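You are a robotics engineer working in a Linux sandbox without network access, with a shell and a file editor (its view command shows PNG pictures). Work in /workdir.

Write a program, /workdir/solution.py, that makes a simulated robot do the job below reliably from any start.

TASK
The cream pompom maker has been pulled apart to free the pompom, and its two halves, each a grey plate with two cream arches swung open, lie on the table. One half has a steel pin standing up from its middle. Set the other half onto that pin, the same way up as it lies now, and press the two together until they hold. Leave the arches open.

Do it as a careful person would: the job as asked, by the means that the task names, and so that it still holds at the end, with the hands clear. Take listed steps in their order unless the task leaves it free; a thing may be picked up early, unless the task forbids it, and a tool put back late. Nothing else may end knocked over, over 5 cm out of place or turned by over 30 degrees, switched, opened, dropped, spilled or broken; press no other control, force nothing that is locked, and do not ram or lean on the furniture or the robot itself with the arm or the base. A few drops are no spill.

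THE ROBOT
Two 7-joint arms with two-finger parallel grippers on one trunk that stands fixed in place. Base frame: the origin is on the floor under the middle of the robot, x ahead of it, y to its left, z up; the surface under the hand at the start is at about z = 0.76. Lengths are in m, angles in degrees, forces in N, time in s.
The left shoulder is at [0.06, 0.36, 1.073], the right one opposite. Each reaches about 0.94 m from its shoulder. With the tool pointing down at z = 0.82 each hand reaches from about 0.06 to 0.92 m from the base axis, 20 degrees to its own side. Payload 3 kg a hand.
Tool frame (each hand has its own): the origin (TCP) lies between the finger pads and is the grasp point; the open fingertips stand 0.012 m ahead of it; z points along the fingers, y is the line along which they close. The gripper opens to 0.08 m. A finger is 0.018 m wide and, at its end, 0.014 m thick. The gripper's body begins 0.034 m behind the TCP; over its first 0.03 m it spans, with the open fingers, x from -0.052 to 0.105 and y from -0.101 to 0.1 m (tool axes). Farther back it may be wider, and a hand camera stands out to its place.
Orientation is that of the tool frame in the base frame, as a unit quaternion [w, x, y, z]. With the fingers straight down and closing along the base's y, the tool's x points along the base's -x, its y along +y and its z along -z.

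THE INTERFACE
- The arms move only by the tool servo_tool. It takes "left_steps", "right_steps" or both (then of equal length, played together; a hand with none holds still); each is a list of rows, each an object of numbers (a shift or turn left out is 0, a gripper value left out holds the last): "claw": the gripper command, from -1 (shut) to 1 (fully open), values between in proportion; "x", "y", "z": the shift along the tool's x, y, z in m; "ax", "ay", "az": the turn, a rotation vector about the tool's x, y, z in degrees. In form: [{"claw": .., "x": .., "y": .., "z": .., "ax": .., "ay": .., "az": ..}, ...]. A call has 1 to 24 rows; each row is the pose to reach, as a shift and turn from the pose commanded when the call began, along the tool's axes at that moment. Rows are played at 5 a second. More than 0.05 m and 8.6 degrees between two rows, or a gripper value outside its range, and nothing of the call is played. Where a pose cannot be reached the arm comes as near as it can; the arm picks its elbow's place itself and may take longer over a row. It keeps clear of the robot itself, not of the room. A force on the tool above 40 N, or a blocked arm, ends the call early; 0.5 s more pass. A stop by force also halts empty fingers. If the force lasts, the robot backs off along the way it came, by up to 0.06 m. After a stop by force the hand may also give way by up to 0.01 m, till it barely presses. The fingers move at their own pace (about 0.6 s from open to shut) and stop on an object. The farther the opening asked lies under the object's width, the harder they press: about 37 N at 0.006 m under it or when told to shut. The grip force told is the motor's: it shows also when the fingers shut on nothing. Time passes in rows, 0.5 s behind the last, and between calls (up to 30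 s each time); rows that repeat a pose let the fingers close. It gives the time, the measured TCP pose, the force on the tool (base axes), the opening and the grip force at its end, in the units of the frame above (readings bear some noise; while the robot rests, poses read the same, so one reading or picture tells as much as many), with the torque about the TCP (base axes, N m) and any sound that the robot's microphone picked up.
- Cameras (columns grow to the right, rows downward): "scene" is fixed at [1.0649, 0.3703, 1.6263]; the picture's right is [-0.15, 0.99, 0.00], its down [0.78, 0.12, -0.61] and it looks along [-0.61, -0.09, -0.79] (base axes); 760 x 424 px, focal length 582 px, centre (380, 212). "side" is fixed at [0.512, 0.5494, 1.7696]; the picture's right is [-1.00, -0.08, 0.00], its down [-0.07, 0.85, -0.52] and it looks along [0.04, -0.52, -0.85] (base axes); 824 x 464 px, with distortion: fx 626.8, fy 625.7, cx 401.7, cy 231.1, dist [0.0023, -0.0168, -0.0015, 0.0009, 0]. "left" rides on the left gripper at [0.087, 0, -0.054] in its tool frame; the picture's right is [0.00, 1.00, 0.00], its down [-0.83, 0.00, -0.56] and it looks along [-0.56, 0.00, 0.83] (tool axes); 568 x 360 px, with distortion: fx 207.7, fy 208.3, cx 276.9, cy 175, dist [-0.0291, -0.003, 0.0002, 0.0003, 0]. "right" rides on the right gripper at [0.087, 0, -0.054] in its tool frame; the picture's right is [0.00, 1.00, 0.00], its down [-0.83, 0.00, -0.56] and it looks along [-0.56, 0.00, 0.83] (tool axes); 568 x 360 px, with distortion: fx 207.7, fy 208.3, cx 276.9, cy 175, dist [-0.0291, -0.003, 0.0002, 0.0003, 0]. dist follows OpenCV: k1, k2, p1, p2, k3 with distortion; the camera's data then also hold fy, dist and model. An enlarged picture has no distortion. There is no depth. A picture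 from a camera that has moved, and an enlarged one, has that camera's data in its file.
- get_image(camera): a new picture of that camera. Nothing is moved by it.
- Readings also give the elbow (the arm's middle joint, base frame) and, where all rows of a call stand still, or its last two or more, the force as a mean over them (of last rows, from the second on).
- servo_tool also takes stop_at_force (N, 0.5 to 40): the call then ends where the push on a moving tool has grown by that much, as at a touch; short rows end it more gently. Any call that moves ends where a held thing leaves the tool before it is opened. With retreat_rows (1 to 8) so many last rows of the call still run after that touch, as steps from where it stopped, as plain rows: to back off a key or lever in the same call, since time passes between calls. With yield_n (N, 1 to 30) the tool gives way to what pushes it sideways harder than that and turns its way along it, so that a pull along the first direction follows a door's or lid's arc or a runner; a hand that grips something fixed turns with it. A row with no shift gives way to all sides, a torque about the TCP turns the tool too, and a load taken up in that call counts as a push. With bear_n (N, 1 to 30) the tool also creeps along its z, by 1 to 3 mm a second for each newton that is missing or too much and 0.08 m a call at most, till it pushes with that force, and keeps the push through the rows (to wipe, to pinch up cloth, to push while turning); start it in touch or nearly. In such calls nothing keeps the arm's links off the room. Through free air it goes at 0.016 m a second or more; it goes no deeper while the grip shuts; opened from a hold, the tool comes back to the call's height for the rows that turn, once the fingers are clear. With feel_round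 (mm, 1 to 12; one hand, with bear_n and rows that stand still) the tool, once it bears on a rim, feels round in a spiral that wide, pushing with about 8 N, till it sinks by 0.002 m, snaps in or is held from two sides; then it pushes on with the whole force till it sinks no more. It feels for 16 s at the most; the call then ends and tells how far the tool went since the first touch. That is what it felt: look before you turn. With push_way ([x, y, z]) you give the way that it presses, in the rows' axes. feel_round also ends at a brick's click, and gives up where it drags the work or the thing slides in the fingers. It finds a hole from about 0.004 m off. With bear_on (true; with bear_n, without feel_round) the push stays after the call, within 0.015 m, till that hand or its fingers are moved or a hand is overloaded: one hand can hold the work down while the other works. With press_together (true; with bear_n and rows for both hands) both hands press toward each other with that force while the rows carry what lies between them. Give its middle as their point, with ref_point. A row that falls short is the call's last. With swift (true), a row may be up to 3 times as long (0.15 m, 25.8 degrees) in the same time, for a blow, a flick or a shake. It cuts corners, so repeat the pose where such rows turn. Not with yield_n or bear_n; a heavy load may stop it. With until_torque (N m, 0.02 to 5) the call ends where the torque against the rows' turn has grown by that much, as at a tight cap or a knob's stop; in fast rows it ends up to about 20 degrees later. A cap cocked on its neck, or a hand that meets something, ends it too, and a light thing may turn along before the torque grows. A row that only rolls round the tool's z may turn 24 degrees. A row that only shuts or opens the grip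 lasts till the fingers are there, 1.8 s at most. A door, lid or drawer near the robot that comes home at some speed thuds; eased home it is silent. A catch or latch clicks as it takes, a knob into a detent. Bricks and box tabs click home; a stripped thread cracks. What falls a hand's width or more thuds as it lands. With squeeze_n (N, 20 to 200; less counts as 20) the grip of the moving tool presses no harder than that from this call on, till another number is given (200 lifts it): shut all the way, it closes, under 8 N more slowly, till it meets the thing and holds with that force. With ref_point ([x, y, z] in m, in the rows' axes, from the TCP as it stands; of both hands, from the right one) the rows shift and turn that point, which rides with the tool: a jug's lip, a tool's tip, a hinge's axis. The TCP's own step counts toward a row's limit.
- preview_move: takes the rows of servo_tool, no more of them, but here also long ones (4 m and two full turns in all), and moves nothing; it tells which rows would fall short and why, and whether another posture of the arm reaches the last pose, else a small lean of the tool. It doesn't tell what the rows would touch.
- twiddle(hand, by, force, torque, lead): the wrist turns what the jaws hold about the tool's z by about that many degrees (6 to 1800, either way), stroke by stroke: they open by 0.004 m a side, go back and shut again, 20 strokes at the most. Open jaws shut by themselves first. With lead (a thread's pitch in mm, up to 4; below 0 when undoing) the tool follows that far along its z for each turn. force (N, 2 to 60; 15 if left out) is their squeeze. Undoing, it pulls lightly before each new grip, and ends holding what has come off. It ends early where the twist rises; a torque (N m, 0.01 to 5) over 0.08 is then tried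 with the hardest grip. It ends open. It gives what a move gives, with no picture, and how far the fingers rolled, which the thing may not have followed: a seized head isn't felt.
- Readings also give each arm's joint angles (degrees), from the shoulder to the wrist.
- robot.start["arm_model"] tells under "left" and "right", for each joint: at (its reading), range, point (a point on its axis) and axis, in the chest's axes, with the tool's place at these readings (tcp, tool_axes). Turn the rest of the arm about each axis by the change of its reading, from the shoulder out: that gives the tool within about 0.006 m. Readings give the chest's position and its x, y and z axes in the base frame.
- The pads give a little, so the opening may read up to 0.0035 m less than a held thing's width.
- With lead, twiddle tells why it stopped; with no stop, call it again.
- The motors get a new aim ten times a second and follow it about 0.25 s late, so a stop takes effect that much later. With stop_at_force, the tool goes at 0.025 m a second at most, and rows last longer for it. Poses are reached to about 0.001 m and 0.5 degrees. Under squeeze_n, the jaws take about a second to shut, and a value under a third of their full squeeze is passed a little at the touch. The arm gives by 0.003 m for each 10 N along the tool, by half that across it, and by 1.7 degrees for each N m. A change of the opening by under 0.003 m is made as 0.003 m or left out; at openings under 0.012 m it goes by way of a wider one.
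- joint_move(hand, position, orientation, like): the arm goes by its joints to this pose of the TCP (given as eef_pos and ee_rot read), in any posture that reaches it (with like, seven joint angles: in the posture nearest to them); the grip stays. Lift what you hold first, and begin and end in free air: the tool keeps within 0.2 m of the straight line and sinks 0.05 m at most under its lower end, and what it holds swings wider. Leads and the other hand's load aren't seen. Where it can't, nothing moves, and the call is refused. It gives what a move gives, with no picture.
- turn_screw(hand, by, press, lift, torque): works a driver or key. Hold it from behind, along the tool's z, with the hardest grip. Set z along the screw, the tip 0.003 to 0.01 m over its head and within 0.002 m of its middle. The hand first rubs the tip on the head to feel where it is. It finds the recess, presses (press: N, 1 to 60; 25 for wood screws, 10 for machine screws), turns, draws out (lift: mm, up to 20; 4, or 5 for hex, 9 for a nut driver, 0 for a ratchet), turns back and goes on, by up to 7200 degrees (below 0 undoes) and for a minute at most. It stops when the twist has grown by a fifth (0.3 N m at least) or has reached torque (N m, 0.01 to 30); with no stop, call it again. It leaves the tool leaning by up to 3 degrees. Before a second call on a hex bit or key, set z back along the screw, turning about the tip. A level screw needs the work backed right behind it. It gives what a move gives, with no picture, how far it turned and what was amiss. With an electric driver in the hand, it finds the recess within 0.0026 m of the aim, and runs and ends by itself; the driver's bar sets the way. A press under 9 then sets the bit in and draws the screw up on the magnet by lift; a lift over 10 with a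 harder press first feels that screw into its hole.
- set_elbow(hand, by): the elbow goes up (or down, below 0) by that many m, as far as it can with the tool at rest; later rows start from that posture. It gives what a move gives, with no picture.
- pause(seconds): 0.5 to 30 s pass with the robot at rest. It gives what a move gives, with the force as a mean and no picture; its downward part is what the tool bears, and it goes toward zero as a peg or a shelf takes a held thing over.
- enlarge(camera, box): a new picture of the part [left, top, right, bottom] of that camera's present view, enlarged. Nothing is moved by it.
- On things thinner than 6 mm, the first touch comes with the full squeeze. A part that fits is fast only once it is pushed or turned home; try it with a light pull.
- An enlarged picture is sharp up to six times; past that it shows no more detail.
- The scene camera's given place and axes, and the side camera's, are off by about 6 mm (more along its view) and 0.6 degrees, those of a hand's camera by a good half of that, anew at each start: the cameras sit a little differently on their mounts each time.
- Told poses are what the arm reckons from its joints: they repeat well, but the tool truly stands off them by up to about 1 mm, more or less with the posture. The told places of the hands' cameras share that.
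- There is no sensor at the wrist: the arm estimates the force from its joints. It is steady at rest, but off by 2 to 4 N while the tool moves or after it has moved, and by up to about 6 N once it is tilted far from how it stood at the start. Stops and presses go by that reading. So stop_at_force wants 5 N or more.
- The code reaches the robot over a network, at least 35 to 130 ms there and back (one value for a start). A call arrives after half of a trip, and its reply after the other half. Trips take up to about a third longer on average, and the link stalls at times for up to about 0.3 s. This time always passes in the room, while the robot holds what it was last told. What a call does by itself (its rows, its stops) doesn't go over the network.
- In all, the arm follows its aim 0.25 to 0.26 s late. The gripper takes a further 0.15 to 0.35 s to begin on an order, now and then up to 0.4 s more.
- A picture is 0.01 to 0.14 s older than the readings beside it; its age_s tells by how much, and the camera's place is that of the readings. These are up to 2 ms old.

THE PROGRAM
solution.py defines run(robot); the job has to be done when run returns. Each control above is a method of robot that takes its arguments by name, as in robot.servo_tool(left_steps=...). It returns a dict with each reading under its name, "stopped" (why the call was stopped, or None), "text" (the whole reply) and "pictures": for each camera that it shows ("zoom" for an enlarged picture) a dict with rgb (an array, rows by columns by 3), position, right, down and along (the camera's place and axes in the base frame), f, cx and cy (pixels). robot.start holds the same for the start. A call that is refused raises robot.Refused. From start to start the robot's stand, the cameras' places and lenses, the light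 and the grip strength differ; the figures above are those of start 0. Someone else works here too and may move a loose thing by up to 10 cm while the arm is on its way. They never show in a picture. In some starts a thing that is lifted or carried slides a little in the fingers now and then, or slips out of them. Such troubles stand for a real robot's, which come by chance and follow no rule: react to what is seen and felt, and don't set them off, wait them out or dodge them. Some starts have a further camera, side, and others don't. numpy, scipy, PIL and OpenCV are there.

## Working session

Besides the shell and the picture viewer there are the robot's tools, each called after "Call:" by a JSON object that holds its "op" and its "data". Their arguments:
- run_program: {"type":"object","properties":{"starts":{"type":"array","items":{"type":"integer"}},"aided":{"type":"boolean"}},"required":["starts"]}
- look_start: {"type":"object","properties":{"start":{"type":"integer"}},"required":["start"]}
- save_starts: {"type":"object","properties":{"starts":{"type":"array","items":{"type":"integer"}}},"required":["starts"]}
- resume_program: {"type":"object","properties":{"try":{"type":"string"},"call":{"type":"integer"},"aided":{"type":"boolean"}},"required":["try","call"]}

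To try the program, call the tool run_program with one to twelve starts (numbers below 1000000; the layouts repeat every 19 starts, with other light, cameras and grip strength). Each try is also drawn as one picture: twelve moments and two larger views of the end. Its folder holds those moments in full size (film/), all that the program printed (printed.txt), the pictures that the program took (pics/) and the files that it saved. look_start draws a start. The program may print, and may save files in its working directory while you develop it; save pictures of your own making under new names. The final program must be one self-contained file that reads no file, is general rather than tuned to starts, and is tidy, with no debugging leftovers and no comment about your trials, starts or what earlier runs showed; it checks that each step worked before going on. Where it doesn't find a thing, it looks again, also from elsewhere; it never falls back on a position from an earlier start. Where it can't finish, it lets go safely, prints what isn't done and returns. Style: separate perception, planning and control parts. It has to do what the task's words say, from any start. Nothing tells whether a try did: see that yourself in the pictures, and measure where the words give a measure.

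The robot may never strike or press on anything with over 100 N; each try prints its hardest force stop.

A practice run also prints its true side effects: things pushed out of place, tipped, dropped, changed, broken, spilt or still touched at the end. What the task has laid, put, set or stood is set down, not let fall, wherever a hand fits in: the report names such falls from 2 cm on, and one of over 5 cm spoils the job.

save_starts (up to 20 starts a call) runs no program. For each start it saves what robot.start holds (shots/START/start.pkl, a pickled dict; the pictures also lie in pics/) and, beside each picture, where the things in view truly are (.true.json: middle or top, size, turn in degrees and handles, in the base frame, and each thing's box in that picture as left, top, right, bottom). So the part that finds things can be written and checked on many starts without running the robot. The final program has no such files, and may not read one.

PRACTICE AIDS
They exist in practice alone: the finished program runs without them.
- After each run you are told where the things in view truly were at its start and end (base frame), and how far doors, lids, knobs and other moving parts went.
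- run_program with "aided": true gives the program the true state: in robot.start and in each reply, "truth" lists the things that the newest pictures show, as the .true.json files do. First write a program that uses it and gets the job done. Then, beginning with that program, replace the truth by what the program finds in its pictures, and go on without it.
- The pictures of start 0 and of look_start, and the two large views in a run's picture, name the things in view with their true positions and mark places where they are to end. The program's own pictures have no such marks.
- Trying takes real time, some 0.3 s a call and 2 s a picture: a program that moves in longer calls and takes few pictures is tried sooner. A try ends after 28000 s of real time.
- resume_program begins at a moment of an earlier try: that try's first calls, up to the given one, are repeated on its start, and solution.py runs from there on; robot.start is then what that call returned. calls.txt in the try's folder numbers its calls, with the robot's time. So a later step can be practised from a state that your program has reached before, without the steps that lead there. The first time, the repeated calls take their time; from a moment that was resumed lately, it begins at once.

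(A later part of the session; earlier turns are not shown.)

```bash
cd /workdir && cat src/p1.py
```

```text
"""Joins the two halves of the cream pompom maker.

One hand looks at both halves, takes the loose one by the rim of its plate,
lines its hub up with the pin by sight, presses it home and tries the joint
with a light pull.

Parts: geometry, perception, planning, control, the job.
Lengths are in m, angles in degrees, forces in N.
"""
import itertools
from dataclasses import dataclass, field

import cv2
import numpy as np
from scipy.optimize import least_squares
from scipy.spatial.transform import Rotation

# =============================================================================
# Geometry
# =============================================================================

MM = 0.001
UP = np.array([0.0, 0.0, 1.0])
TABLE = 0.76


def turn(vector):
    """The rotation matrix of a rotation vector."""
    return Rotation.from_rotvec(vector, degrees=True).as_matrix()


def turn_of(matrix):
    """The rotation vector of a rotation matrix."""
    return Rotation.from_matrix(matrix).as_rotvec(degrees=True)


def wrap(angle, period=360.0):
    return (angle + period / 2) % period - period / 2


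def ring(radius, count, centre=(0.0, 0.0, 0.0)):
    angles = np.linspace(0, 2 * np.pi, count, endpoint=False)
    return radius * np.c_[np.cos(angles), np.sin(angles), np.zeros(count)] + centre


def corners(box):
    return np.array(list(itertools.product(*box)))


@dataclass
class Pose:
    axes: np.ndarray
    origin: np.ndarray

    def __matmul__(self, other):
        return Pose(self.axes @ other.axes, self.place(other.origin))

    def place(self, points):
        return np.asarray(points) @ self.axes.T + self.origin

    def inverse(self):
        return Pose(self.axes.T, -self.axes.T @ self.origin)

    def shifted(self, by):
        return Pose(self.axes, self.origin + by)

    def turned(self, vector):
        return Pose(turn(vector) @ self.axes, self.origin)

    @property
    def heading(self):
        return np.degrees(np.arctan2(self.axes[1, 0], self.axes[0, 0]))

    @property
    def slant(self):
        return np.degrees(np.arccos(np.clip(self.axes[2, 2], -1, 1)))


def level_pose(origin, heading):
    return Pose(turn(UP * heading), np.array(origin, float))


def apart(first, second):
    """The distance between two places, seen from above."""
    return np.linalg.norm(first[:2] - second[:2])


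# A half's frame: origin in the middle of its disc's top face, x along its bar, z up.
DISC_RADIUS = 24 * MM
HINGE = 42.5 * MM
LOOSE, PINNED = "loose half", "half with the pin"
DISC_HEIGHT = {LOOSE: 15.5 * MM, PINNED: 3.0 * MM}   # lying on the table
HUB_DEPTH = 15.5 * MM                                # the loose half's hub under its disc
PIN_HEIGHT = 23.5 * MM                               # the pin's tip over its disc
SEATED_GAP = 29.3 * MM                               # disc to disc, pressed home
TIP_GAP = PIN_HEIGHT + HUB_DEPTH                     # disc to disc, the hub's mouth at the pin's tip
LOOSE_LIMBS = np.array([                             # the bar, the arches and their tabs
    [(-48, 48), (-8, 8), (-3, 1)],
    [(37, 140), (-14, 5), (-16, -2)], [(-140, -37), (-5, 14), (-16, -2)],
    [(52, 118), (0, 30), (-16, -4)], [(-118, -52), (-30, 0), (-16, -4)]]) * MM

FINGERS_DOWN = np.diag([-1.0, 1.0, -1.0])


def gripper_boxes(opening):
    """The body, the box at its back and the fingers, in the tool frame."""
    half = opening / 2 / MM
    boxes = [[(-23, 23), (-101, 101), (-70, -34)], [(-52, -28), (-17, 17), (-82, -44)]]
    for side in (-1, 1):
        boxes.append([(-9, 9), sorted((side * half, side * (half + 14))), (-10, 12)])
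        boxes.append([(-11, 11), sorted((side * (half + 6), side * (half + 25))), (-34, -10)])
    return np.array(boxes) * MM


def loose_bodies(pose):
    """The loose half as convex bodies, each given by points."""
    disc = np.vstack([ring(DISC_RADIUS, 16), ring(DISC_RADIUS, 16, -3 * MM * UP)])
    hub = np.vstack([ring(5 * MM, 8), ring(4 * MM, 8, -HUB_DEPTH * UP)])
    return [pose.place(points) for points in (disc, hub, *map(corners, LOOSE_LIMBS))]


# =============================================================================
# Perception
# =============================================================================

class View:
    """A picture with its camera; mount corrects the camera's told place."""

    def __init__(self, picture, mount=None):
        self.rgb = np.ascontiguousarray(picture["rgb"])
        axes = np.column_stack([picture[key] for key in ("right", "down", "along")])
        self.told = Pose(Rotation.from_matrix(axes).as_matrix(), np.array(picture["position"], float))
        self.camera = self.told if mount is None else self.told @ mount
        self.focal = np.array([picture["f"], picture.get("fy", picture["f"])])
        self.centre = np.array([picture["cx"], picture["cy"]])
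        self.distortion = picture.get("dist", np.zeros(5))
        self.usable = np.ones(self.rgb.shape[:2], np.float32)
        root = cv2.GaussianBlur(np.sqrt(self.rgb.astype(np.float32) / 255), (0, 0), 1.0)
        grey = root.mean(axis=2)
        self.tones = np.dstack([grey, 3 * (root[..., 0] - root[..., 2]), 3 * (root[..., 1] - grey)])

    def project(self, points):
        local = (np.asarray(points) - self.camera.origin) @ self.camera.axes
        flat = np.clip(local[..., :2] / np.maximum(local[..., 2:], 1e-3), -1.9, 1.9)
        x, y = flat[..., 0], flat[..., 1]
        k1, k2, p1, p2, k3 = self.distortion
        r2 = np.minimum(x * x + y * y, 4.0)
        gain = 1 + r2 * (k1 + r2 * (k2 + r2 * k3))
        bent = np.stack([x * gain + 2 * p1 * x * y + p2 * (r2 + 2 * x * x),
                         y * gain + 2 * p2 * x * y + p1 * (r2 + 2 * y * y)], axis=-1)
        return bent * self.focal + self.centre

    def sample(self, image, points):
        """The image's values at a two-dimensional array of points."""
        pixels = self.project(points).astype(np.float32)
        return cv2.remap(image, pixels[..., 0], pixels[..., 1], cv2.INTER_LINEAR)

    def blind(self, outlines):
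        """Leaves out what lies behind these convex bodies, each given by points."""
        for points in outlines:
            hull = cv2.convexHull(np.round(self.project(points)).astype(np.int32))
            cv2.fillConvexPoly(self.usable, hull, 0.0)


def plane_grid(xs, ys, height=0.0):
    x, y = np.meshgrid(xs, ys)
    return np.dstack([x, y, np.full_like(x, height)])


# ---- Overview: where on the table could a half be, and what stands in the way

MAP_STEP = 2 * MM
MAP_X, MAP_Y = np.arange(0.25, 1.10, MAP_STEP), np.arange(-0.70, 0.70, MAP_STEP)


@dataclass
class Spot:
    place: np.ndarray
    heading: float
    score: float


@dataclass
class Lump:
    centre: np.ndarray
    radius: float


def table_contrast(view, height):
    """Maps of how much warmer, greener and lighter each place is than the wood round it."""
    grid = plane_grid(MAP_X, MAP_Y, height)
    seen = view.sample(view.usable, grid) > 0.99
    colours = view.sample(view.rgb, grid)
    if seen.any():
        colours[~seen] = np.median(colours[seen], axis=0)
    wood = cv2.medianBlur(colours, 81)
    smooth = cv2.GaussianBlur(colours.astype(np.float32), (0, 0), 0.7)
    red, green, blue = np.moveaxis(np.log((smooth + 4) / (wood + 4.0)), 2, 0) * seen
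    return red - blue, green - (red + blue) / 2, (red + green + blue) / 3


def spots_in(view):
    """Grey discs of the right size, scored by a bar and a cream arch at either end."""
    warm, green, light = table_contrast(view, TABLE + 10 * MM)
    grey = np.exp(-((warm + 0.27) / 0.14) ** 2 - ((green + 0.02) / 0.06) ** 2 - (light / 0.7) ** 4)
    cream = (np.clip(green / 0.03, 0, 1) * np.clip(light / 0.25, 0, 1)
             * np.exp(-((warm + 0.05) / 0.22) ** 4 - (green / 0.14) ** 4))
    radius = np.hypot(*np.mgrid[-20:21, -20:21]) * MAP_STEP
    inside, outside = radius < 22 * MM, (radius > 30 * MM) & (radius < 38 * MM)
    discs = cv2.filter2D(grey, -1, inside / inside.sum() - outside / outside.sum())
    peaks = (discs == cv2.dilate(discs, np.ones((21, 21)))) & (discs > 0.2)

    bar = np.array([(x, y, 0) for x in range(26, 40, 2) for y in (-3, 0, 3)]) * MM
    arch = np.vstack([ring(r * MM, 24)[:11] for r in (17, 23, 29)]) + np.array([85, -6, 0]) * MM
    headings = np.arange(0.0, 180.0, 3.0)
    turns = turn(np.outer(headings, UP))

    def cover(image, place, points):
        at = ((np.einsum("hij,nj->hni", turns, points)[..., :2] + place
               - (MAP_X[0], MAP_Y[0])) / MAP_STEP).astype(np.float32)
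        return cv2.remap(image, at[..., 0], at[..., 1], cv2.INTER_LINEAR).mean(axis=1)

    spots = []
    for row, column in zip(*np.nonzero(peaks)):
        place = np.array([MAP_X[column], MAP_Y[row]])
        bars = sum(cover(grey, place, side * bar) for side in (-1, 1)) / 2
        arches = sum(cover(cream, place, side * arch) for side in (-1, 1)) / 2
        best = np.argmax(bars + 2 * arches)
        score = (discs[row, column] + 0.5 * bars[best]) * (0.1 + arches[best])
        spots.append(Spot(place, headings[best], score))
    return spots


def find_spots(views):
    """The likely places of the halves in all these views, best first."""
    merged = []
    for spot in sorted((s for view in views for s in spots_in(view)), key=lambda s: -s.score):
        same = [other for other in merged if np.linalg.norm(other.place - spot.place) < 0.035]
        if same:
            same[0].score += 0.3 * spot.score
        else:
            merged.append(spot)
    return sorted((spot for spot in merged if spot.score > 0.12), key=lambda s: -s.score)


def find_lumps(view):
    """Strongly coloured things, such as the pompom, each as a ball on the table."""
    height = TABLE + 28 * MM
    warm, green, _ = table_contrast(view, height)
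    foreign = ((np.abs(warm) > 0.6) | (np.abs(green) > 0.3)).astype(np.uint8)
    foreign = cv2.morphologyEx(foreign, cv2.MORPH_CLOSE, np.ones((3, 3)))
    depth = cv2.distanceTransform(foreign, cv2.DIST_L2, 5) * MAP_STEP
    count, labels = cv2.connectedComponents((depth > 12 * MM).astype(np.uint8))
    lumps = []
    for label in range(1, count):
        radius = depth[labels == label].max()
        rows, columns = np.nonzero((labels == label) & (depth > 0.6 * radius))
        lumps.append(Lump(np.array([MAP_X[columns].mean(), MAP_Y[rows].mean(), height]), radius))
    return lumps


# ---- Close view: the exact pose of a half from the edges of its plate

def circle_edges(centre, radius, outward=1):
    return ring(radius, 24, centre), outward * ring(1.0, 24)


def disc_edges():
    """Points on the six holes and the scalloped rim, with normals that leave the plate."""
    def rim(angles):
        radius = DISC_RADIUS - 0.9 * MM * (1 - np.abs(np.cos(6 * angles)))
        return (radius * np.array([np.cos(angles), np.sin(angles), 0 * angles])).T

    edges = [circle_edges(16.8 * MM * np.array([np.cos(a), np.sin(a), 0]), 3.36 * MM, -1)
             for a in np.radians([50, 90, 130, 230, 270, 310])]
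    angles = np.array([lobe + off for lobe in range(0, 360, 30) for off in (-10, -6, -2, 2, 6, 10)])
    angles = np.radians(angles[np.abs(wrap(angles, 180)) > 24])
    along = rim(angles + 1e-4) - rim(angles - 1e-4)
    edges.append((rim(angles), np.cross(along / np.linalg.norm(along, axis=1)[:, None], UP)))
    return edges


def bar_edges():
    xs = np.arange(25, 38, 1.0)
    return [(np.c_[sx * xs, sy * (6.75 - 0.09 * (xs - 23)), 0 * xs] * MM,
             np.tile([sx * 0.09, sy * 0.996, 0.0], (len(xs), 1))) for sx in (-1, 1) for sy in (-1, 1)]


def hinge_edges(height, *radii):
    return [circle_edges((side * HINGE, 0, height), radius) for side in (-1, 1) for radius in radii]


def joined(edges):
    return tuple(np.vstack(part) for part in zip(*edges))


PLATE = joined(disc_edges() + bar_edges())
DISC = joined(disc_edges())
HINGES = {LOOSE: joined(hinge_edges(0.9 * MM, 2.48 * MM)),
          PINNED: joined(hinge_edges(13.45 * MM, 1.93 * MM))}
OUTLINE = {kind: joined([DISC, edges]) for kind, edges in HINGES.items()}

# How firmly a fit is held to its guess: pixels for each degree of turn and each mm of shift.
FREE = np.zeros(6)
LEVEL = np.array([4.0, 4.0, 0, 0, 0, 0])
LEVEL_AT_HEIGHT = np.array([4.0, 4.0, 0, 0, 0, 4.0])


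def edge_field(view, points):
    """Edge directions over a grid of points, as doubled angles that fade where edges are weak."""
    usable = cv2.erode(view.sample(view.usable, points), np.ones((5, 5)), borderValue=0) > 0.99
    tones = cv2.GaussianBlur(view.sample(view.tones, points), (0, 0), 1.3)
    gx, gy = cv2.Sobel(tones, -1, 1, 0), cv2.Sobel(tones, -1, 0, 1)
    xx, yy, xy = (gx * gx).sum(axis=2), (gy * gy).sum(axis=2), (gx * gy).sum(axis=2)
    floor = np.median((xx + yy)[usable]) if usable.any() else 1.0
    weight = usable / (xx + yy + floor + 1e-6)
    return np.dstack([(xx - yy) * weight, 2 * xy * weight]).astype(np.float32)


def edge_pattern(step, half_x, half_y):
    points, normals = PLATE
    pattern = np.zeros((2 * half_y + 1, 2 * half_x + 1, 2), np.float32)
    columns, rows = np.round(points[:, :2] / step).astype(int).T + np.array([[half_x], [half_y]])
    np.add.at(pattern, (rows, columns), np.c_[normals[:, 0] ** 2 - normals[:, 1] ** 2,
                                              2 * normals[:, 0] * normals[:, 1]])
    return pattern / len(points)


def slide_to_match(view, pose, reach):
    """Slides a plate in its own plane to where its edges match best; gives score and pose."""
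    step, half_x, half_y = 0.5 * MM, 80, 52
    spare = int(reach / step)
    grid = plane_grid(np.arange(-half_x - spare, half_x + spare + 1) * step,
                      np.arange(-half_y - spare, half_y + spare + 1) * step)
    scores = cv2.matchTemplate(edge_field(view, pose.place(grid)), edge_pattern(step, half_x, half_y), cv2.TM_CCORR)
    _, score, _, (column, row) = cv2.minMaxLoc(scores)
    return score, pose.shifted(pose.axes @ np.array([column - spare, row - spare, 0]) * step)


def nearest_edges(view, pose, edges, reach):
    """Looks along each normal for an edge; gives its pixel, the normal there and a found flag."""
    points, normals = edges
    tangents = np.cross(UP, normals)
    offsets = np.linspace(-reach, reach, 31)
    lines = points[:, None] + normals[:, None] * offsets[None, :, None]
    profile = sum(view.sample(view.tones, pose.place(lines + tangents[:, None] * aside))
                  for aside in (-0.2 * MM, 0, 0.2 * MM))
    slope = np.linalg.norm(profile[:, 2:] - profile[:, :-2], axis=2)
    before, middle, after = slope[:, :-2], slope[:, 1:-1], slope[:, 2:]
    merit = (middle > before) * (middle >= after) * middle * np.exp(-1.4 * (offsets[2:-2] / reach) ** 2)
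    pick = np.arange(len(points)), merit.argmax(axis=1)
    curve = np.minimum(before[pick] - 2 * middle[pick] + after[pick], -1e-9)
    offset = offsets[2:-2][pick[1]] + (offsets[1] - offsets[0]) * 0.5 * (before[pick] - after[pick]) / curve
    found = (merit[pick] > 0) & (view.sample(view.usable, pose.place(lines)).min(axis=1) > 0.99)
    along = view.project(pose.place(points + 0.1 * MM * tangents)) - view.project(pose.place(points))
    across = along[:, ::-1] * (1, -1) / np.maximum(np.linalg.norm(along, axis=1), 1e-9)[:, None]
    return view.project(pose.place(points + normals * (offset * found)[:, None])), across, found


def fit_edges(view, pose, edges, reaches, stiffness=FREE):
    """Draws the pose onto the picture's edges, looking for them within each of the reaches in turn."""
    def moved(change):
        return pose.turned(change[:3]).shifted(change[3:] * MM)

    change = np.zeros(6)
    pixels_per_m = view.focal[0] / np.linalg.norm(pose.origin - view.camera.origin)
    for reach in reaches:
        pixels, across, found = nearest_edges(view, moved(change), edges, reach)
        noise = max(0.4, reach * pixels_per_m / 6)

        def misfit(trial):
            miss = ((view.project(moved(trial).place(edges[0])) - pixels) * across).sum(axis=1)[found]
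            softened = np.sign(miss) * noise * np.sqrt(np.log1p((miss / noise) ** 2))
            return np.r_[softened, trial * stiffness, (trial - change) * 0.3]

        change = least_squares(misfit, change, method="lm", max_nfev=80).x
    return moved(change)


def support(view, pose, edges):
    """How well the picture's edges run along the model's, up to 1, and the share in sight."""
    points, normals = edges
    step = 0.25 * MM
    tangents = np.cross(UP, normals)

    def tones(shift):
        return view.sample(view.tones, pose.place(points + shift)[None])[0]

    seen = np.minimum(*(view.sample(view.usable, pose.place(points + side * 2 * MM * normals)[None])[0]
                        for side in (-1, 1))) > 0.99
    if not seen.any():
        return 0.0, 0.0
    across = ((tones(step * normals) - tones(-step * normals)) ** 2).sum(axis=1)
    along = ((tones(step * tangents) - tones(-step * tangents)) ** 2).sum(axis=1)
    beside = ((tones(-5 * step * normals) - tones(-3 * step * normals)) ** 2).sum(axis=1)
    agreement = (across - along - beside) / (across + along + beside + 1e-5)
    return agreement[seen].mean(), seen.mean()


@dataclass
class Half:
    kind: str
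    pose: Pose
    quality: float
    lumps: list = field(default_factory=list)

    @property
    def spot(self):
        return Spot(self.pose.origin[:2], self.pose.heading, self.quality)


GOOD_FIT, SURE_FIT = 0.45, 0.7
WIDE = np.array([2.0, 1.5, 1.0, 0.7]) * MM
NARROW = np.array([1.2, 0.8, 0.6, 0.5]) * MM


def fit_half(view, guesses, reach, kind=None, stiffness=FREE):
    """The half that is near one of the guessed poses, or None."""
    matches = sorted((slide_to_match(view, guess, reach) for guess in guesses), key=lambda m: -m[0])
    best = None
    for _, start in matches[:4]:
        if stiffness is FREE:
            start = fit_edges(view, start, DISC, WIDE, np.full(6, 0.5))
        fits = {k: fit_edges(view, start, OUTLINE[k], np.r_[WIDE[:2], NARROW], stiffness)
                for k in ([kind] if kind else OUTLINE)}
        seen_as = max(fits, key=lambda k: support(view, fits[k], HINGES[k])[0])
        quality, in_sight = support(view, fits[seen_as], DISC)
        if in_sight > 0.15 and quality > (best.quality if best else GOOD_FIT):
            best = Half(seen_as, fits[seen_as], quality)
        if best and best.quality > SURE_FIT:
            break
    return best


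def variations(pose, twists=(0,), heights=(0,), slants=()):
    """The pose twisted in its plane, raised, and slanted eight ways by each of the slants."""
    tips = [np.zeros(3)] + [tip for slant in slants if slant for tip in ring(slant, 8)]
    return [Pose(turn(tip) @ pose.axes @ turn(UP * twist), pose.origin + UP * height)
            for tip in tips for twist in twists for height in heights]
```

```bash
cd /workdir && cat src/p2.py
```

```text
def lies_plausibly(half):
    """False for the makers of other sizes, which seem too near or too far."""
    rise = half.pose.origin[2] - TABLE - DISC_HEIGHT[half.kind]
    return -12 * MM < rise < (55 * MM if half.kind == LOOSE else 12 * MM)


def fit_mount(sightings):
    """The correction of a hand camera's told place, and the worst misfit that is left.

    sightings: pairs of the told camera pose and the half, which lies still, as seen from there.
    """
    kind, first = sightings[0][1].kind, sightings[0][1].pose

    def mount_of(values):
        return Pose(turn(values[:3]), values[3:6] * MM)

    def misfit(values):
        height = TABLE + DISC_HEIGHT[kind] + values[8] * MM
        actual = level_pose((*(first.origin[:2] + values[6:8] * MM), height), first.heading + values[9])
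        terms = []
        for told, half in sightings:
            seen = told @ mount_of(values) @ told.inverse() @ half.pose
            terms += [*(seen.origin - actual.origin) / (0.4 * MM), *np.degrees(seen.axes[:2, 2]) / 0.4,
                      wrap(seen.heading - actual.heading, 180) / 0.3]
        return np.r_[terms, values[:3] / 0.4, values[3:6] / 4.0, values[8]]

    fit = least_squares(misfit, np.zeros(10))
    return mount_of(fit.x), np.abs(fit.fun).max()


class Eye:
    """The camera on a hand."""

    def __init__(self, robot, hand):
        self.robot, self.hand = robot, hand
        self.lens = View(robot.start["pictures"][hand.side])
        self.on_tool = hand.pose.inverse() @ self.lens.told
        self.mount = None

    def _view(self, picture, past_load):
        view = View(picture, self.mount)
        view.blind(self.hand.pose.place(corners(box)) for box in gripper_boxes(self.hand.opening))
        if past_load and self.hand.grip:
            view.blind(loose_bodies(self.hand.load))
        return view

    def whole(self):
        return self._view(self.robot.get_image(camera=self.hand.side)["pictures"][self.hand.side], True)

    def zoom(self, places, radius, past_load=True):
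        """An enlarged picture of what is round these places, as far as they are in sight."""
        camera = self.hand.pose @ self.on_tool
        self.lens.camera = camera @ self.mount if self.mount else camera
        pixels = self.lens.project(np.vstack([ring(radius, 16, place) for place in places]))
        size = np.array(self.lens.rgb.shape[1::-1])
        low = np.clip(pixels.min(axis=0), 0, size - 60)
        high = np.clip(pixels.max(axis=0), low + 60, size)
        reply = self.robot.enlarge(camera=self.hand.side, box=[int(value) for value in (*low, *high)])
        return self._view(reply["pictures"]["zoom"], past_load)

    def spots(self):
        """Where halves seem to be now, as seen from here and by the scene camera."""
        scene = View(self.robot.get_image(camera="scene")["pictures"]["scene"])
        if self.hand.grip:
            scene.blind(loose_bodies(self.hand.load))
        return find_spots([self.whole(), scene])

    def half_near(self, spot):
        """The half, of either kind, that is within a few cm of this spot, or None."""
        guess = level_pose((*spot.place, TABLE + 9 * MM), spot.heading)
        view = self.zoom([guess.origin], 0.075)
        half = fit_half(view, variations(guess, (-7, 0, 7), (-6 * MM, 6 * MM)), 0.03, None, LEVEL)
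        if not half or half.quality < SURE_FIT:
            guesses = variations(guess, (-14, -7, 0, 7, 14), (10 * MM, 28 * MM), (14, 28))
            half = better(half, fit_half(view, guesses, 0.03))
        debug_view(view, half)  #DBG
        return half if half and lies_plausibly(half) else None

    def half_again(self, half):
        """The view of a half that was seen before, and the half if it is still about there."""
        view = self.zoom([half.pose.origin], 0.055)
        seen = fit_half(view, variations(half.pose, (-4, 0, 4)), 15 * MM, None)
        debug_view(view, seen)  #DBG
        if seen:
            seen.lumps = half.lumps
        return view, seen

    def lumps_round(self, pose):
        return [lump for lump in find_lumps(self.whole()) if apart(lump.centre, pose.origin) < 0.2]

    def held_half(self, view):
        """The pose of the half in the fingers, where it may have slid and pivoted, or None."""
        guess = self.hand.load
        half = fit_half(view, [guess], 6 * MM, LOOSE)
        if not half or half.quality < SURE_FIT:
            pivots = [guess.turned(self.hand.pose.axes[:, 1] * angle) for angle in range(-30, 31, 10)]
            guesses = [pose for pivot in pivots for pose in variations(pivot, (-8, 0, 8), (-5 * MM, 0, 5 * MM))]
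            half = better(half, fit_half(view, guesses, 12 * MM, LOOSE))
        return half and half.pose

    def half_below(self, view, held, guess):
        """The pose of the half with the pin, partly hidden by the held one, or None."""
        view.blind(loose_bodies(held))
        half = fit_half(view, variations(guess, (-4, 0, 4)), 10 * MM, PINNED, LEVEL_AT_HEIGHT)
        debug_view(view, Half(LOOSE, held, 1), half)  #DBG
        return half and half.pose


def better(*halves):
    return max(filter(None, halves), key=lambda half: half.quality, default=None)


def off_axis(held, pinned):
    """How far the hub's mouth is from the pin's axis."""
    return np.linalg.norm(pinned.inverse().place(held.place(-UP * HUB_DEPTH))[:2])


def is_on_pin(held, pinned):
    return off_axis(held, pinned) < 2 * MM and held.origin[2] - pinned.origin[2] < TIP_GAP - 3 * MM


# =============================================================================
# Planning
# =============================================================================

OPEN_WIDTH = 62 * MM
TCP_OVER_DISC = 1.8 * MM
HOVER = 0.075


def tool_axes(yaw, tilt):
    """Fingers down, turned by yaw, and leaning by tilt so that the camera's side rises."""
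    return turn(UP * yaw) @ FINGERS_DOWN @ turn((0, tilt, 0))


class Reach:
    """What one arm can get at."""
    WRIST_RADIUS, WRIST_OFFSET, WRIST_TO_TCP = 0.719, 0.088, 0.207
    ROLL_MIDDLE, ROLL_SPAN = -45.0, 175.0

    def __init__(self, side):
        self.sign = 1 if side == "left" else -1
        self.shoulder = np.array([0.06, 0.36 * self.sign, 1.073])

    def bearing(self, place):
        return np.degrees(np.arctan2(place[1] - self.shoulder[1], place[0] - self.shoulder[0]))

    def _middle_yaw(self, pose):
        return self.bearing(pose.origin) + self.sign * self.ROLL_MIDDLE

    def yaw(self, pose):
        """The tool's yaw, counted on through the range of the wrist's last joint."""
        middle = self._middle_yaw(pose)
        return middle + wrap(np.degrees(np.arctan2(-pose.axes[0, 1], pose.axes[1, 1])) - middle)

    def spare_roll(self, pose):
        return self.ROLL_SPAN - abs(self.yaw(pose) - self._middle_yaw(pose))

    def spare_length(self, pose):
        along = pose.axes[:, 2]
        to_shoulder = self.shoulder - pose.origin + self.WRIST_TO_TCP * along
        across = to_shoulder - (to_shoulder @ along) * along
        return self.WRIST_RADIUS - np.linalg.norm(to_shoulder - self.WRIST_OFFSET * across / np.linalg.norm(across))

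    def viewpoint(self, place, height=0.10, roll=-180.0, tilt=22.0):
        """A pose for looking down at a place; at a roll of -180 the camera is on the far side."""
        pose = Pose(tool_axes(self.bearing(place) + self.sign * roll, tilt), np.array([*place[:2], TABLE + height]))
        inward = np.append(self.shoulder[:2] - place[:2], 0.0) / apart(self.shoulder, place)
        while self.spare_length(pose) < 0.015:
            pose = pose.shifted(5 * MM * inward)
        return pose

    def lookouts(self, places):
        """High viewpoints: amid the likely places, over each of them, then across the table."""
        likely = [np.mean(places, axis=0), *places] if places else []
        across = [np.array([0.6, self.sign * y]) for y in (0.0, 0.3, -0.15)]
        near = [place for place in likely + across if place[0] > 0.4 and self.sign * place[1] > -0.25]
        return [self.viewpoint(place, 0.20) for place in near]

    def parked(self):
        return Pose(FINGERS_DOWN, self.shoulder + (0.34, 0.14 * self.sign, -0.073))


def clearance(pose, boxes, lumps):
    """The least gap between boxes, given in this pose's frame, and any of the lumps."""
    gaps = [1.0]
    for lump in lumps:
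        local = pose.inverse().place(lump.centre)
        gaps.append(np.linalg.norm(local - np.clip(local, boxes[..., 0], boxes[..., 1]), axis=1).min() - lump.radius)
    return min(gaps)


def as_lumps(pinned):
    """The half with the pin as a chain of balls along its bar and arches."""
    spine = np.array([(0, 0, 8), (20, 0, 0), (43, 0, 3), (62, 12, 3), (85, 20, 3), (108, 12, 3), (128, -4, 3)]) * MM
    return [Lump(centre, 12 * MM) for centre in pinned.place(np.vstack([spine, spine * (-1, -1, 1)]))]


def shortfall(value, wanted):
    return max(0.0, 1 - value / wanted) ** 2


def strain(reach, tool, lumps):
    """How awkward a pose of the tool is: zero with room to spare, infinite out of reach."""
    length, roll = reach.spare_length(tool), reach.spare_roll(tool)
    if length < 2 * MM or roll < 2:
        return np.inf
    gap = clearance(tool, gripper_boxes(OPEN_WIDTH - 6 * MM), lumps)
    return 3 * shortfall(length, 0.03) + 2 * shortfall(roll, 20) + shortfall(gap, 6 * MM)


def plan_seat(reach, tool, grip, pinned):
    """The cost and heading of the best way to seat the held half: if possible, bar over bar."""
    options = []
    for twist in range(0, 360, 15):
        seat = level_pose(pinned.pose.origin + UP * SEATED_GAP, pinned.pose.heading + twist)
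        seating = seat @ grip.inverse()
        cost = (strain(reach, seating, pinned.lumps) + shortfall(clearance(seat, LOOSE_LIMBS, pinned.lumps), 6 * MM)
                + abs(wrap(twist, 180)) / 25 + abs(reach.yaw(seating) - reach.yaw(tool)) / 600)
        options.append((cost, seat.heading))
    return min(options)


def plan_grip(reach, loose, pinned):
    """The cost of the best grip for both taking and seating the loose half, and that grip.

    A grip is the half's pose in the tool frame. The fingers close on the disc at 45 degrees to
    the bar: they miss the arches, and the camera looks past the disc at the half below.
    """
    obstacles = loose.lumps + as_lumps(pinned.pose)
    options = []
    for angle, tilt in itertools.product((45, 135, 225, 315), (4, 10, 16, 22, 28, 34)):
        axes = tool_axes(angle, tilt)
        grip = Pose(axes, -axes[:, 2] * TCP_OVER_DISC).inverse()
        tool = loose.pose @ grip.inverse()
        cost = ((tilt - 18) / 20) ** 2 + strain(reach, tool, obstacles) + plan_seat(reach, tool, grip, pinned)[0]
        options.append((cost, grip))
    return min(options, key=lambda option: option[0])


def carrying_height(start, end, lumps):
    """A height for the disc at which its hub and arches clear the pin and what stands on the way."""
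    way = np.linspace(start[:2], end[:2], 12)
    tops = [lump.centre[2] + lump.radius for lump in lumps
            if np.linalg.norm(way - lump.centre[:2], axis=1).min() < 0.15 + lump.radius]
    return max(tops + [TABLE + DISC_HEIGHT[PINNED] + PIN_HEIGHT + 0.015]) + HUB_DEPTH + 0.012


def over_pin(held, pinned, gap):
    """Where the held half has to be: level, on the pin's axis, at this gap from disc to disc."""
    return level_pose(pinned.origin + UP * gap, held.heading)


# =============================================================================
# Control
# =============================================================================

class Setback(Exception):
    """A step has not worked."""


class Hand:
    """Moves one arm and keeps its newest readings."""

    def __init__(self, robot, side):
        self.robot, self.side, self.reach = robot, side, Reach(side)
        self.grip = None          # the held half's pose in the tool frame
        self.heard_snap = False
        self._read(robot.start)
        self.aim = self.pose

    @property
    def load(self):
        """The held half's pose."""
        return self.pose @ self.grip

    @property
    def spans_disc(self):
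        return 2 * DISC_RADIUS - 9 * MM < self.opening < 2 * DISC_RADIUS + 3 * MM

    def _read(self, reply):
        w, x, y, z = reply[self.side + "_ee_rot"]
        self.pose = Pose(Rotation.from_quat([x, y, z, w]).as_matrix(), np.array(reply[self.side + "_eef_pos"]))
        self.force = np.array(reply[self.side + "_wrist_force"])
        self.opening = reply[self.side + "_opening"]
        lines = reply.get("text", "").splitlines()
        self.heard_snap |= any(line.startswith("heard") and "snap" in line for line in lines)

    def _play(self, poses, claw=None, **options):
        """Plays one call; gives the reason if it was stopped."""
        rows = []
        for pose in poses:
            change = self.aim.inverse() @ pose
            row = dict(zip(("x", "y", "z", "ax", "ay", "az"), map(float, (*change.origin, *turn_of(change.axes)))))
            rows.append(row if claw is None else {**row, "claw": claw})
        reply = self.robot.servo_tool(**{self.side + "_steps": rows}, **options)
        self._read(reply)
        self.aim = self.pose if reply["stopped"] else poses[-1]
        debug_move(self, reply)  #DBG
        if self.grip and not self.spans_disc:
            self.grip = None
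            raise Setback("the half has slipped out of the fingers")
        return reply["stopped"]

    def _path(self, target, fractions):
        """Poses on the way to the target; the yaw goes round the way that the wrist allows."""
        start = self.aim
        sweep = self.reach.yaw(target) - self.reach.yaw(start)
        rest = turn_of(start.axes.T @ turn(-UP * sweep) @ target.axes)
        return [Pose(turn(UP * sweep * part) @ start.axes @ turn(rest * part),
                     start.origin + (target.origin - start.origin) * part) for part in fractions]

    def move(self, target, speed=0.15):
        """Goes to a pose through free air, easing in and out."""
        distance = np.linalg.norm(target.origin - self.aim.origin)
        angle = max(abs(self.reach.yaw(target) - self.reach.yaw(self.aim)),
                    np.linalg.norm(turn_of(self.aim.axes.T @ target.axes)))
        rows = max(5 * distance / speed, angle / 4.5, 1)
        legs = int(np.ceil(rows / 22))
        eased = (1 - np.cos(np.linspace(0, np.pi, int(np.ceil(rows / legs)) + 1)[1:])) / 2
        for poses in [self._path(target, (leg + np.r_[eased, 1.0]) / legs) for leg in range(legs)]:
            stopped = self._play(poses)
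            miss = np.linalg.norm(self.pose.origin - self.aim.origin)
            if miss > 2 * MM:
                self.aim = self.pose
            if stopped or miss > 8 * MM:
                raise Setback(f"the {self.side} arm did not get where it was sent")

    def travel(self, target, speed=0.15):
        """Goes to a pose, across at the greater height and straight up or down for the rest."""
        rise = target.origin[2] - self.aim.origin[2]
        if abs(rise) > 0.02:
            self.move(self.aim.shifted(UP * rise) if rise > 0 else target.shifted(-UP * rise), speed)
        self.move(target, speed)

    def rise(self, by):
        self.move(self.aim.shifted(UP * by), 0.06)

    def feel(self, target, force=8.0):
        """Goes slowly toward a pose near by, till it touches; gives the distance that is left."""
        rows = int(np.clip(np.linalg.norm(target.origin - self.aim.origin) / 0.005, 2, 22))
        self._play(self._path(target, np.r_[1:rows + 1, rows] / rows), stop_at_force=force)
        return np.linalg.norm(target.origin - self.pose.origin)

    def aim_for(self, pose):
        """The aim that brings the held half to this pose."""
        return pose @ self.load.inverse() @ self.aim

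    def press(self):
        """Presses down in steps, steering against the arm's drift, till a snap or the arm's limit."""
        start = self.pose.origin
        for step in [5 * MM] + [2 * MM] * 16:
            drift = (self.pose.origin - start) * (1, 1, 0)
            stopped = self._play(self._path(self.aim.shifted(-UP * step - drift), (0.5, 1, 1, 1)))
            if stopped or self.heard_snap or self.pose.origin[2] < start[2] - 9 * MM:
                return

    def open(self, width):
        self.grip = None
        self._play([self.aim] * 4, claw=float(np.clip(width / 0.04 - 1, -1, 1)))

    def shut(self):
        self._play([self.aim] * 6, claw=-1.0)


# =============================================================================
# The job
# =============================================================================

ATTEMPTS = 8
PULL = 6 * MM


class Job:
    def __init__(self, robot):
        self.hands = [Hand(robot, side) for side in ("left", "right")]
        spots = find_spots([View(picture) for picture in robot.start["pictures"].values()])
        self.places = [spot.place for spot in spots[:2]]
        self.hand = min(self.hands, key=lambda hand: max((apart(place, hand.reach.shoulder)
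                                                          for place in self.places), default=0.0))
        self.eye = Eye(robot, self.hand)
        self.halves = {}
        self.on_pin = False

    @property
    def loose(self):
        return self.halves[LOOSE]

    @property
    def pinned(self):
        return self.halves[PINNED]

    def make_room(self):
        for other in self.hands:
            if other is not self.hand and apart(other.pose.origin, other.reach.parked().origin) > 0.05:
                other.travel(other.reach.parked())

    # ---- Finding the halves

    def search(self, kinds):
        """Rough sightings of these kinds of half, from here and then from one lookout after another."""
        found = {}
        places = [half.pose.origin[:2] for half in self.halves.values()] or self.places
        for lookout in [None] * bool(self.halves) + self.hand.reach.lookouts(places):
            if lookout:
                self.hand.travel(lookout)
            for spot in self.eye.spots()[:4]:
                if all(apart(spot.place, half.pose.origin) > 0.035 for half in found.values()):
                    half = self.eye.half_near(spot)
                    if half and half.kind in kinds:
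                        found[half.kind] = better(half, found.get(half.kind))
                if len(found) == len(kinds) or self.hides_pin(found.get(LOOSE)):
                    return list(found.values())
        raise Setback("not found: the " + " and the ".join(kind for kind in kinds if kind not in found))

    def hides_pin(self, loose):
        """Whether the loose half lies over the place where the other one was last seen."""
        return bool(loose) and PINNED in self.halves and apart(loose.pose.origin, self.pinned.pose.origin) < 0.06

    def calibrate(self, half):
        """Learns how the camera sits on the hand by viewing a half from three sides."""
        sightings = []
        for roll, tilt in ((-90, 5), (-145, 28), (-200, 12)):
            self.hand.travel(self.hand.reach.viewpoint(half.pose.origin, roll=roll, tilt=tilt))
            view, half = self.eye.half_again(half)
            if not half:
                raise Setback("a half has been moved")
            sightings.append((view.told, half))
        mount, misfit = fit_mount(sightings)
        print("mount", turn_of(mount.axes), mount.origin / MM, misfit)  #DBG
        if misfit > 8:
            raise Setback("the views of a half do not agree")
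        self.eye.mount = mount

    def survey(self):
        """Finds both halves and looks closely at each of them and at what stands round it."""
        for rough in sorted(self.search([LOOSE, PINNED]), key=lambda half: half.kind == LOOSE):
            if self.eye.mount:
                self.hand.travel(self.hand.reach.viewpoint(rough.pose.origin, rough.pose.origin[2] - TABLE + 0.09))
            else:
                self.calibrate(rough)
            _, half = self.eye.half_again(rough)
            if not half or half.kind != rough.kind:
                raise Setback(f"the {rough.kind} is not where it seemed to be")
            half.lumps = self.eye.lumps_round(half.pose)
            self.halves[half.kind] = half
            print("noted", half.kind, half.pose.origin / MM, round(half.pose.heading, 1), round(half.pose.slant, 1), round(half.quality, 2), [(l.centre / MM, round(l.radius / MM)) for l in half.lumps])  #DBG

    # ---- Taking the loose half

    def see_loose(self, tolerance):
        """Measures the loose half afresh."""
        _, half = self.eye.half_again(self.loose)
        if not half or np.linalg.norm(half.pose.origin - self.loose.pose.origin) > tolerance:
            raise Setback("the loose half has been moved")
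        self.loose.pose = half.pose
        return half.pose

    def take(self):
        hand = self.hand
        cost, grip = plan_grip(hand.reach, self.loose, self.pinned)
        print("plan", cost, (self.loose.pose @ grip.inverse()).axes[:, 2], hand.reach.yaw(self.loose.pose @ grip.inverse()))  #DBG
        if np.isinf(cost):
            raise Setback("a half is out of reach")
        hand.travel(self.loose.pose.shifted(UP * HOVER) @ grip.inverse())
        hand.open(OPEN_WIDTH)
        for height, tolerance in ((0.025, 15 * MM), (0.0, 6 * MM)):
            pose = self.see_loose(tolerance)
            if hand.feel(pose.shifted(pose.axes[:, 2] * height) @ grip.inverse()) > 4 * MM:
                raise Setback("the fingers touched something on their way down")
        pose = self.see_loose(4 * MM)
        hand.shut()
        if not hand.spans_disc:
            raise Setback("the fingers missed the disc")
        hand.grip = hand.pose.inverse() @ pose

    # ---- Bringing it onto the pin

    def see_held(self):
        """Measures how the half sits in the fingers; gives its pose and a view of both halves."""
        view = self.eye.zoom([self.hand.load.origin, self.pinned.pose.origin], 0.046, past_load=False)
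        held = self.eye.held_half(view)
        if not held:
            debug_view(view)  #DBG
            raise Setback("the half in the fingers can't be made out")
        self.hand.grip = self.hand.pose.inverse() @ held
        return held, view

    def see_both(self):
        """The poses of the held half and, if it is where it was, of the one with the pin."""
        held, view = self.see_held()
        pinned = self.eye.half_below(view, held, level_pose(self.pinned.pose.origin, self.pinned.pose.heading))
        if pinned:
            self.pinned.pose = pinned
            print("pair", (held.origin - pinned.origin) / MM, "off", round(off_axis(held, pinned) / MM, 2), "slant", np.degrees(held.axes[:2, 2]), "twist", round(wrap(held.heading - pinned.heading, 180), 1), "grip", self.hand.grip.origin / MM, "low", pinned.origin / MM)  #DBG
        return held, pinned

    def sees_hub_on_pin(self):
        if apart(self.hand.load.origin, self.pinned.pose.origin) > 0.015:
            return False
        held, pinned = self.see_both()
        return bool(pinned) and is_on_pin(held, pinned)

    def carry(self, place, heading):
        """Lifts the held half and brings it, level, over a place."""
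        hand = self.hand
        height = carrying_height(hand.load.origin, place, self.loose.lumps + self.pinned.lumps)
        height += 0.14 * np.sin(np.radians(hand.load.slant))
        if height > hand.load.origin[2] + 2 * MM:
            hand.rise(height - hand.load.origin[2])
        hand.travel(level_pose((*place[:2], height), heading) @ hand.grip.inverse(), 0.08)

    def bring_over_pin(self):
        for _ in range(3):
            cost, heading = plan_seat(self.hand.reach, self.hand.pose, self.hand.grip, self.pinned)
            print("seat", cost, heading)  #DBG
            if np.isinf(cost):
                raise Setback("the pin is out of reach")
            self.carry(self.pinned.pose.origin, heading)
            held, pinned = self.see_both()
            if pinned:
                return held, pinned
            half, = self.search([PINNED])
            half.pose.origin[2] = self.pinned.pose.origin[2]
            half.lumps = self.eye.lumps_round(half.pose) + self.pinned.lumps
            self.halves[PINNED] = half
        raise Setback("the half with the pin can't be made out")

    def set_on_pin(self):
        """Lines the hub up just over the pin's tip, by sight, and lowers it."""
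        hand = self.hand
        held, pinned = self.bring_over_pin()
        for spare in [10 * MM] + [2.5 * MM, 7 * MM] * 5:
            hand.move(hand.aim_for(over_pin(held, pinned, TIP_GAP + spare)), 0.04)
            held, pinned = self.see_both()
            if not pinned:
                raise Setback("the half with the pin has been moved")
            if spare < 4 * MM and off_axis(held, pinned) < 0.7 * MM and held.slant < 1.5:
                break
        else:
            raise Setback("the hub does not line up with the pin")
        hand.feel(hand.aim_for(over_pin(held, pinned, SEATED_GAP + 3.5 * MM)))
        if not self.sees_hub_on_pin():
            raise Setback("the hub has missed the pin")

    # ---- Pressing it home

    def press_home(self):
        hand = self.hand
        seated = hand.aim_for(over_pin(hand.load, self.pinned.pose, SEATED_GAP + 0.5 * MM))
        hand.press()
        hand.move(seated, 0.03)

    def try_joint(self):
        """Lifts a little to see whether the lower half comes along, and sets it down again."""
        hand = self.hand
        held, _ = self.see_both()
        resting = self.pinned.pose
        twist = turn(UP * (resting.heading - held.heading))
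        hand.move(hand.aim.shifted(UP * PULL), 0.02)
        held, view = self.see_held()
        hanging = held @ Pose(twist, -UP * SEATED_GAP)
        misses = []
        for guess in (hanging, resting):
            seen = self.eye.half_below(view, held, guess)
            misses.append(np.linalg.norm(seen.origin - guess.origin) if seen else np.inf)
        print("pull", np.array(misses) / MM)  #DBG
        hand.feel(hand.aim_for(over_pin(held, resting, SEATED_GAP)))
        came_along = misses[0] < min(misses[1], 3 * MM)
        if not came_along and (misses[1] < 2 * MM or not hand.heard_snap):
            hand.heard_snap = False
            raise Setback("the halves do not hold together")

    # ---- Letting go

    def let_go(self):
        hand = self.hand
        if hand.pose.origin[2] < TABLE + 0.12:
            hand.open(OPEN_WIDTH - 4 * MM if hand.grip or hand.spans_disc else OPEN_WIDTH)
            hand.rise(HOVER)

    def check_result(self):
        upper = self.hand.load
        self.let_go()
        _, half = self.eye.half_again(Half(LOOSE, upper, 1.0))
        if not half or half.pose.slant > 4 or abs(half.pose.origin[2] - upper.origin[2]) > 4 * MM:
            raise Setback("the halves have not stayed as they were set")

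    def give_up(self):
        """Leaves the loose half on the pin, or else puts it back, and gets the hand clear."""
        if self.hand.grip and not self.on_pin:
            self.carry(self.loose.pose.origin, self.loose.pose.heading)
            self.hand.feel(self.hand.aim_for(level_pose(self.loose.pose.origin, self.loose.pose.heading)))
        self.let_go()

    def attempt(self):
        """Goes on from wherever the job stands."""
        self.make_room()
        if not self.hand.grip:
            self.let_go()
            self.survey()
            self.take()
        self.on_pin = self.sees_hub_on_pin() or self.hand.heard_snap and self.hides_pin(self.loose)
        if not self.on_pin:
            self.hand.heard_snap = False
            self.set_on_pin()
            self.on_pin = True
        self.loose.pose = self.hand.load
        if not self.hand.heard_snap:
            self.press_home()
        self.try_joint()
        self.check_result()
        self.hand.rise(0.04)


def run(robot):
    job = Job(robot)
    debug_hook(job)  #DBG
    for _ in range(ATTEMPTS):
        try:
            job.attempt()
            print("Done: the halves are pressed together and hold.")
            return
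        except (Setback, robot.Refused) as setback:
            print(f"Setback: {setback}.")
    try:
        job.give_up()
    except (Setback, robot.Refused) as setback:
        print(f"Setback while letting go: {setback}.")
    print("Not done: the halves are not known to be pressed together.")
```

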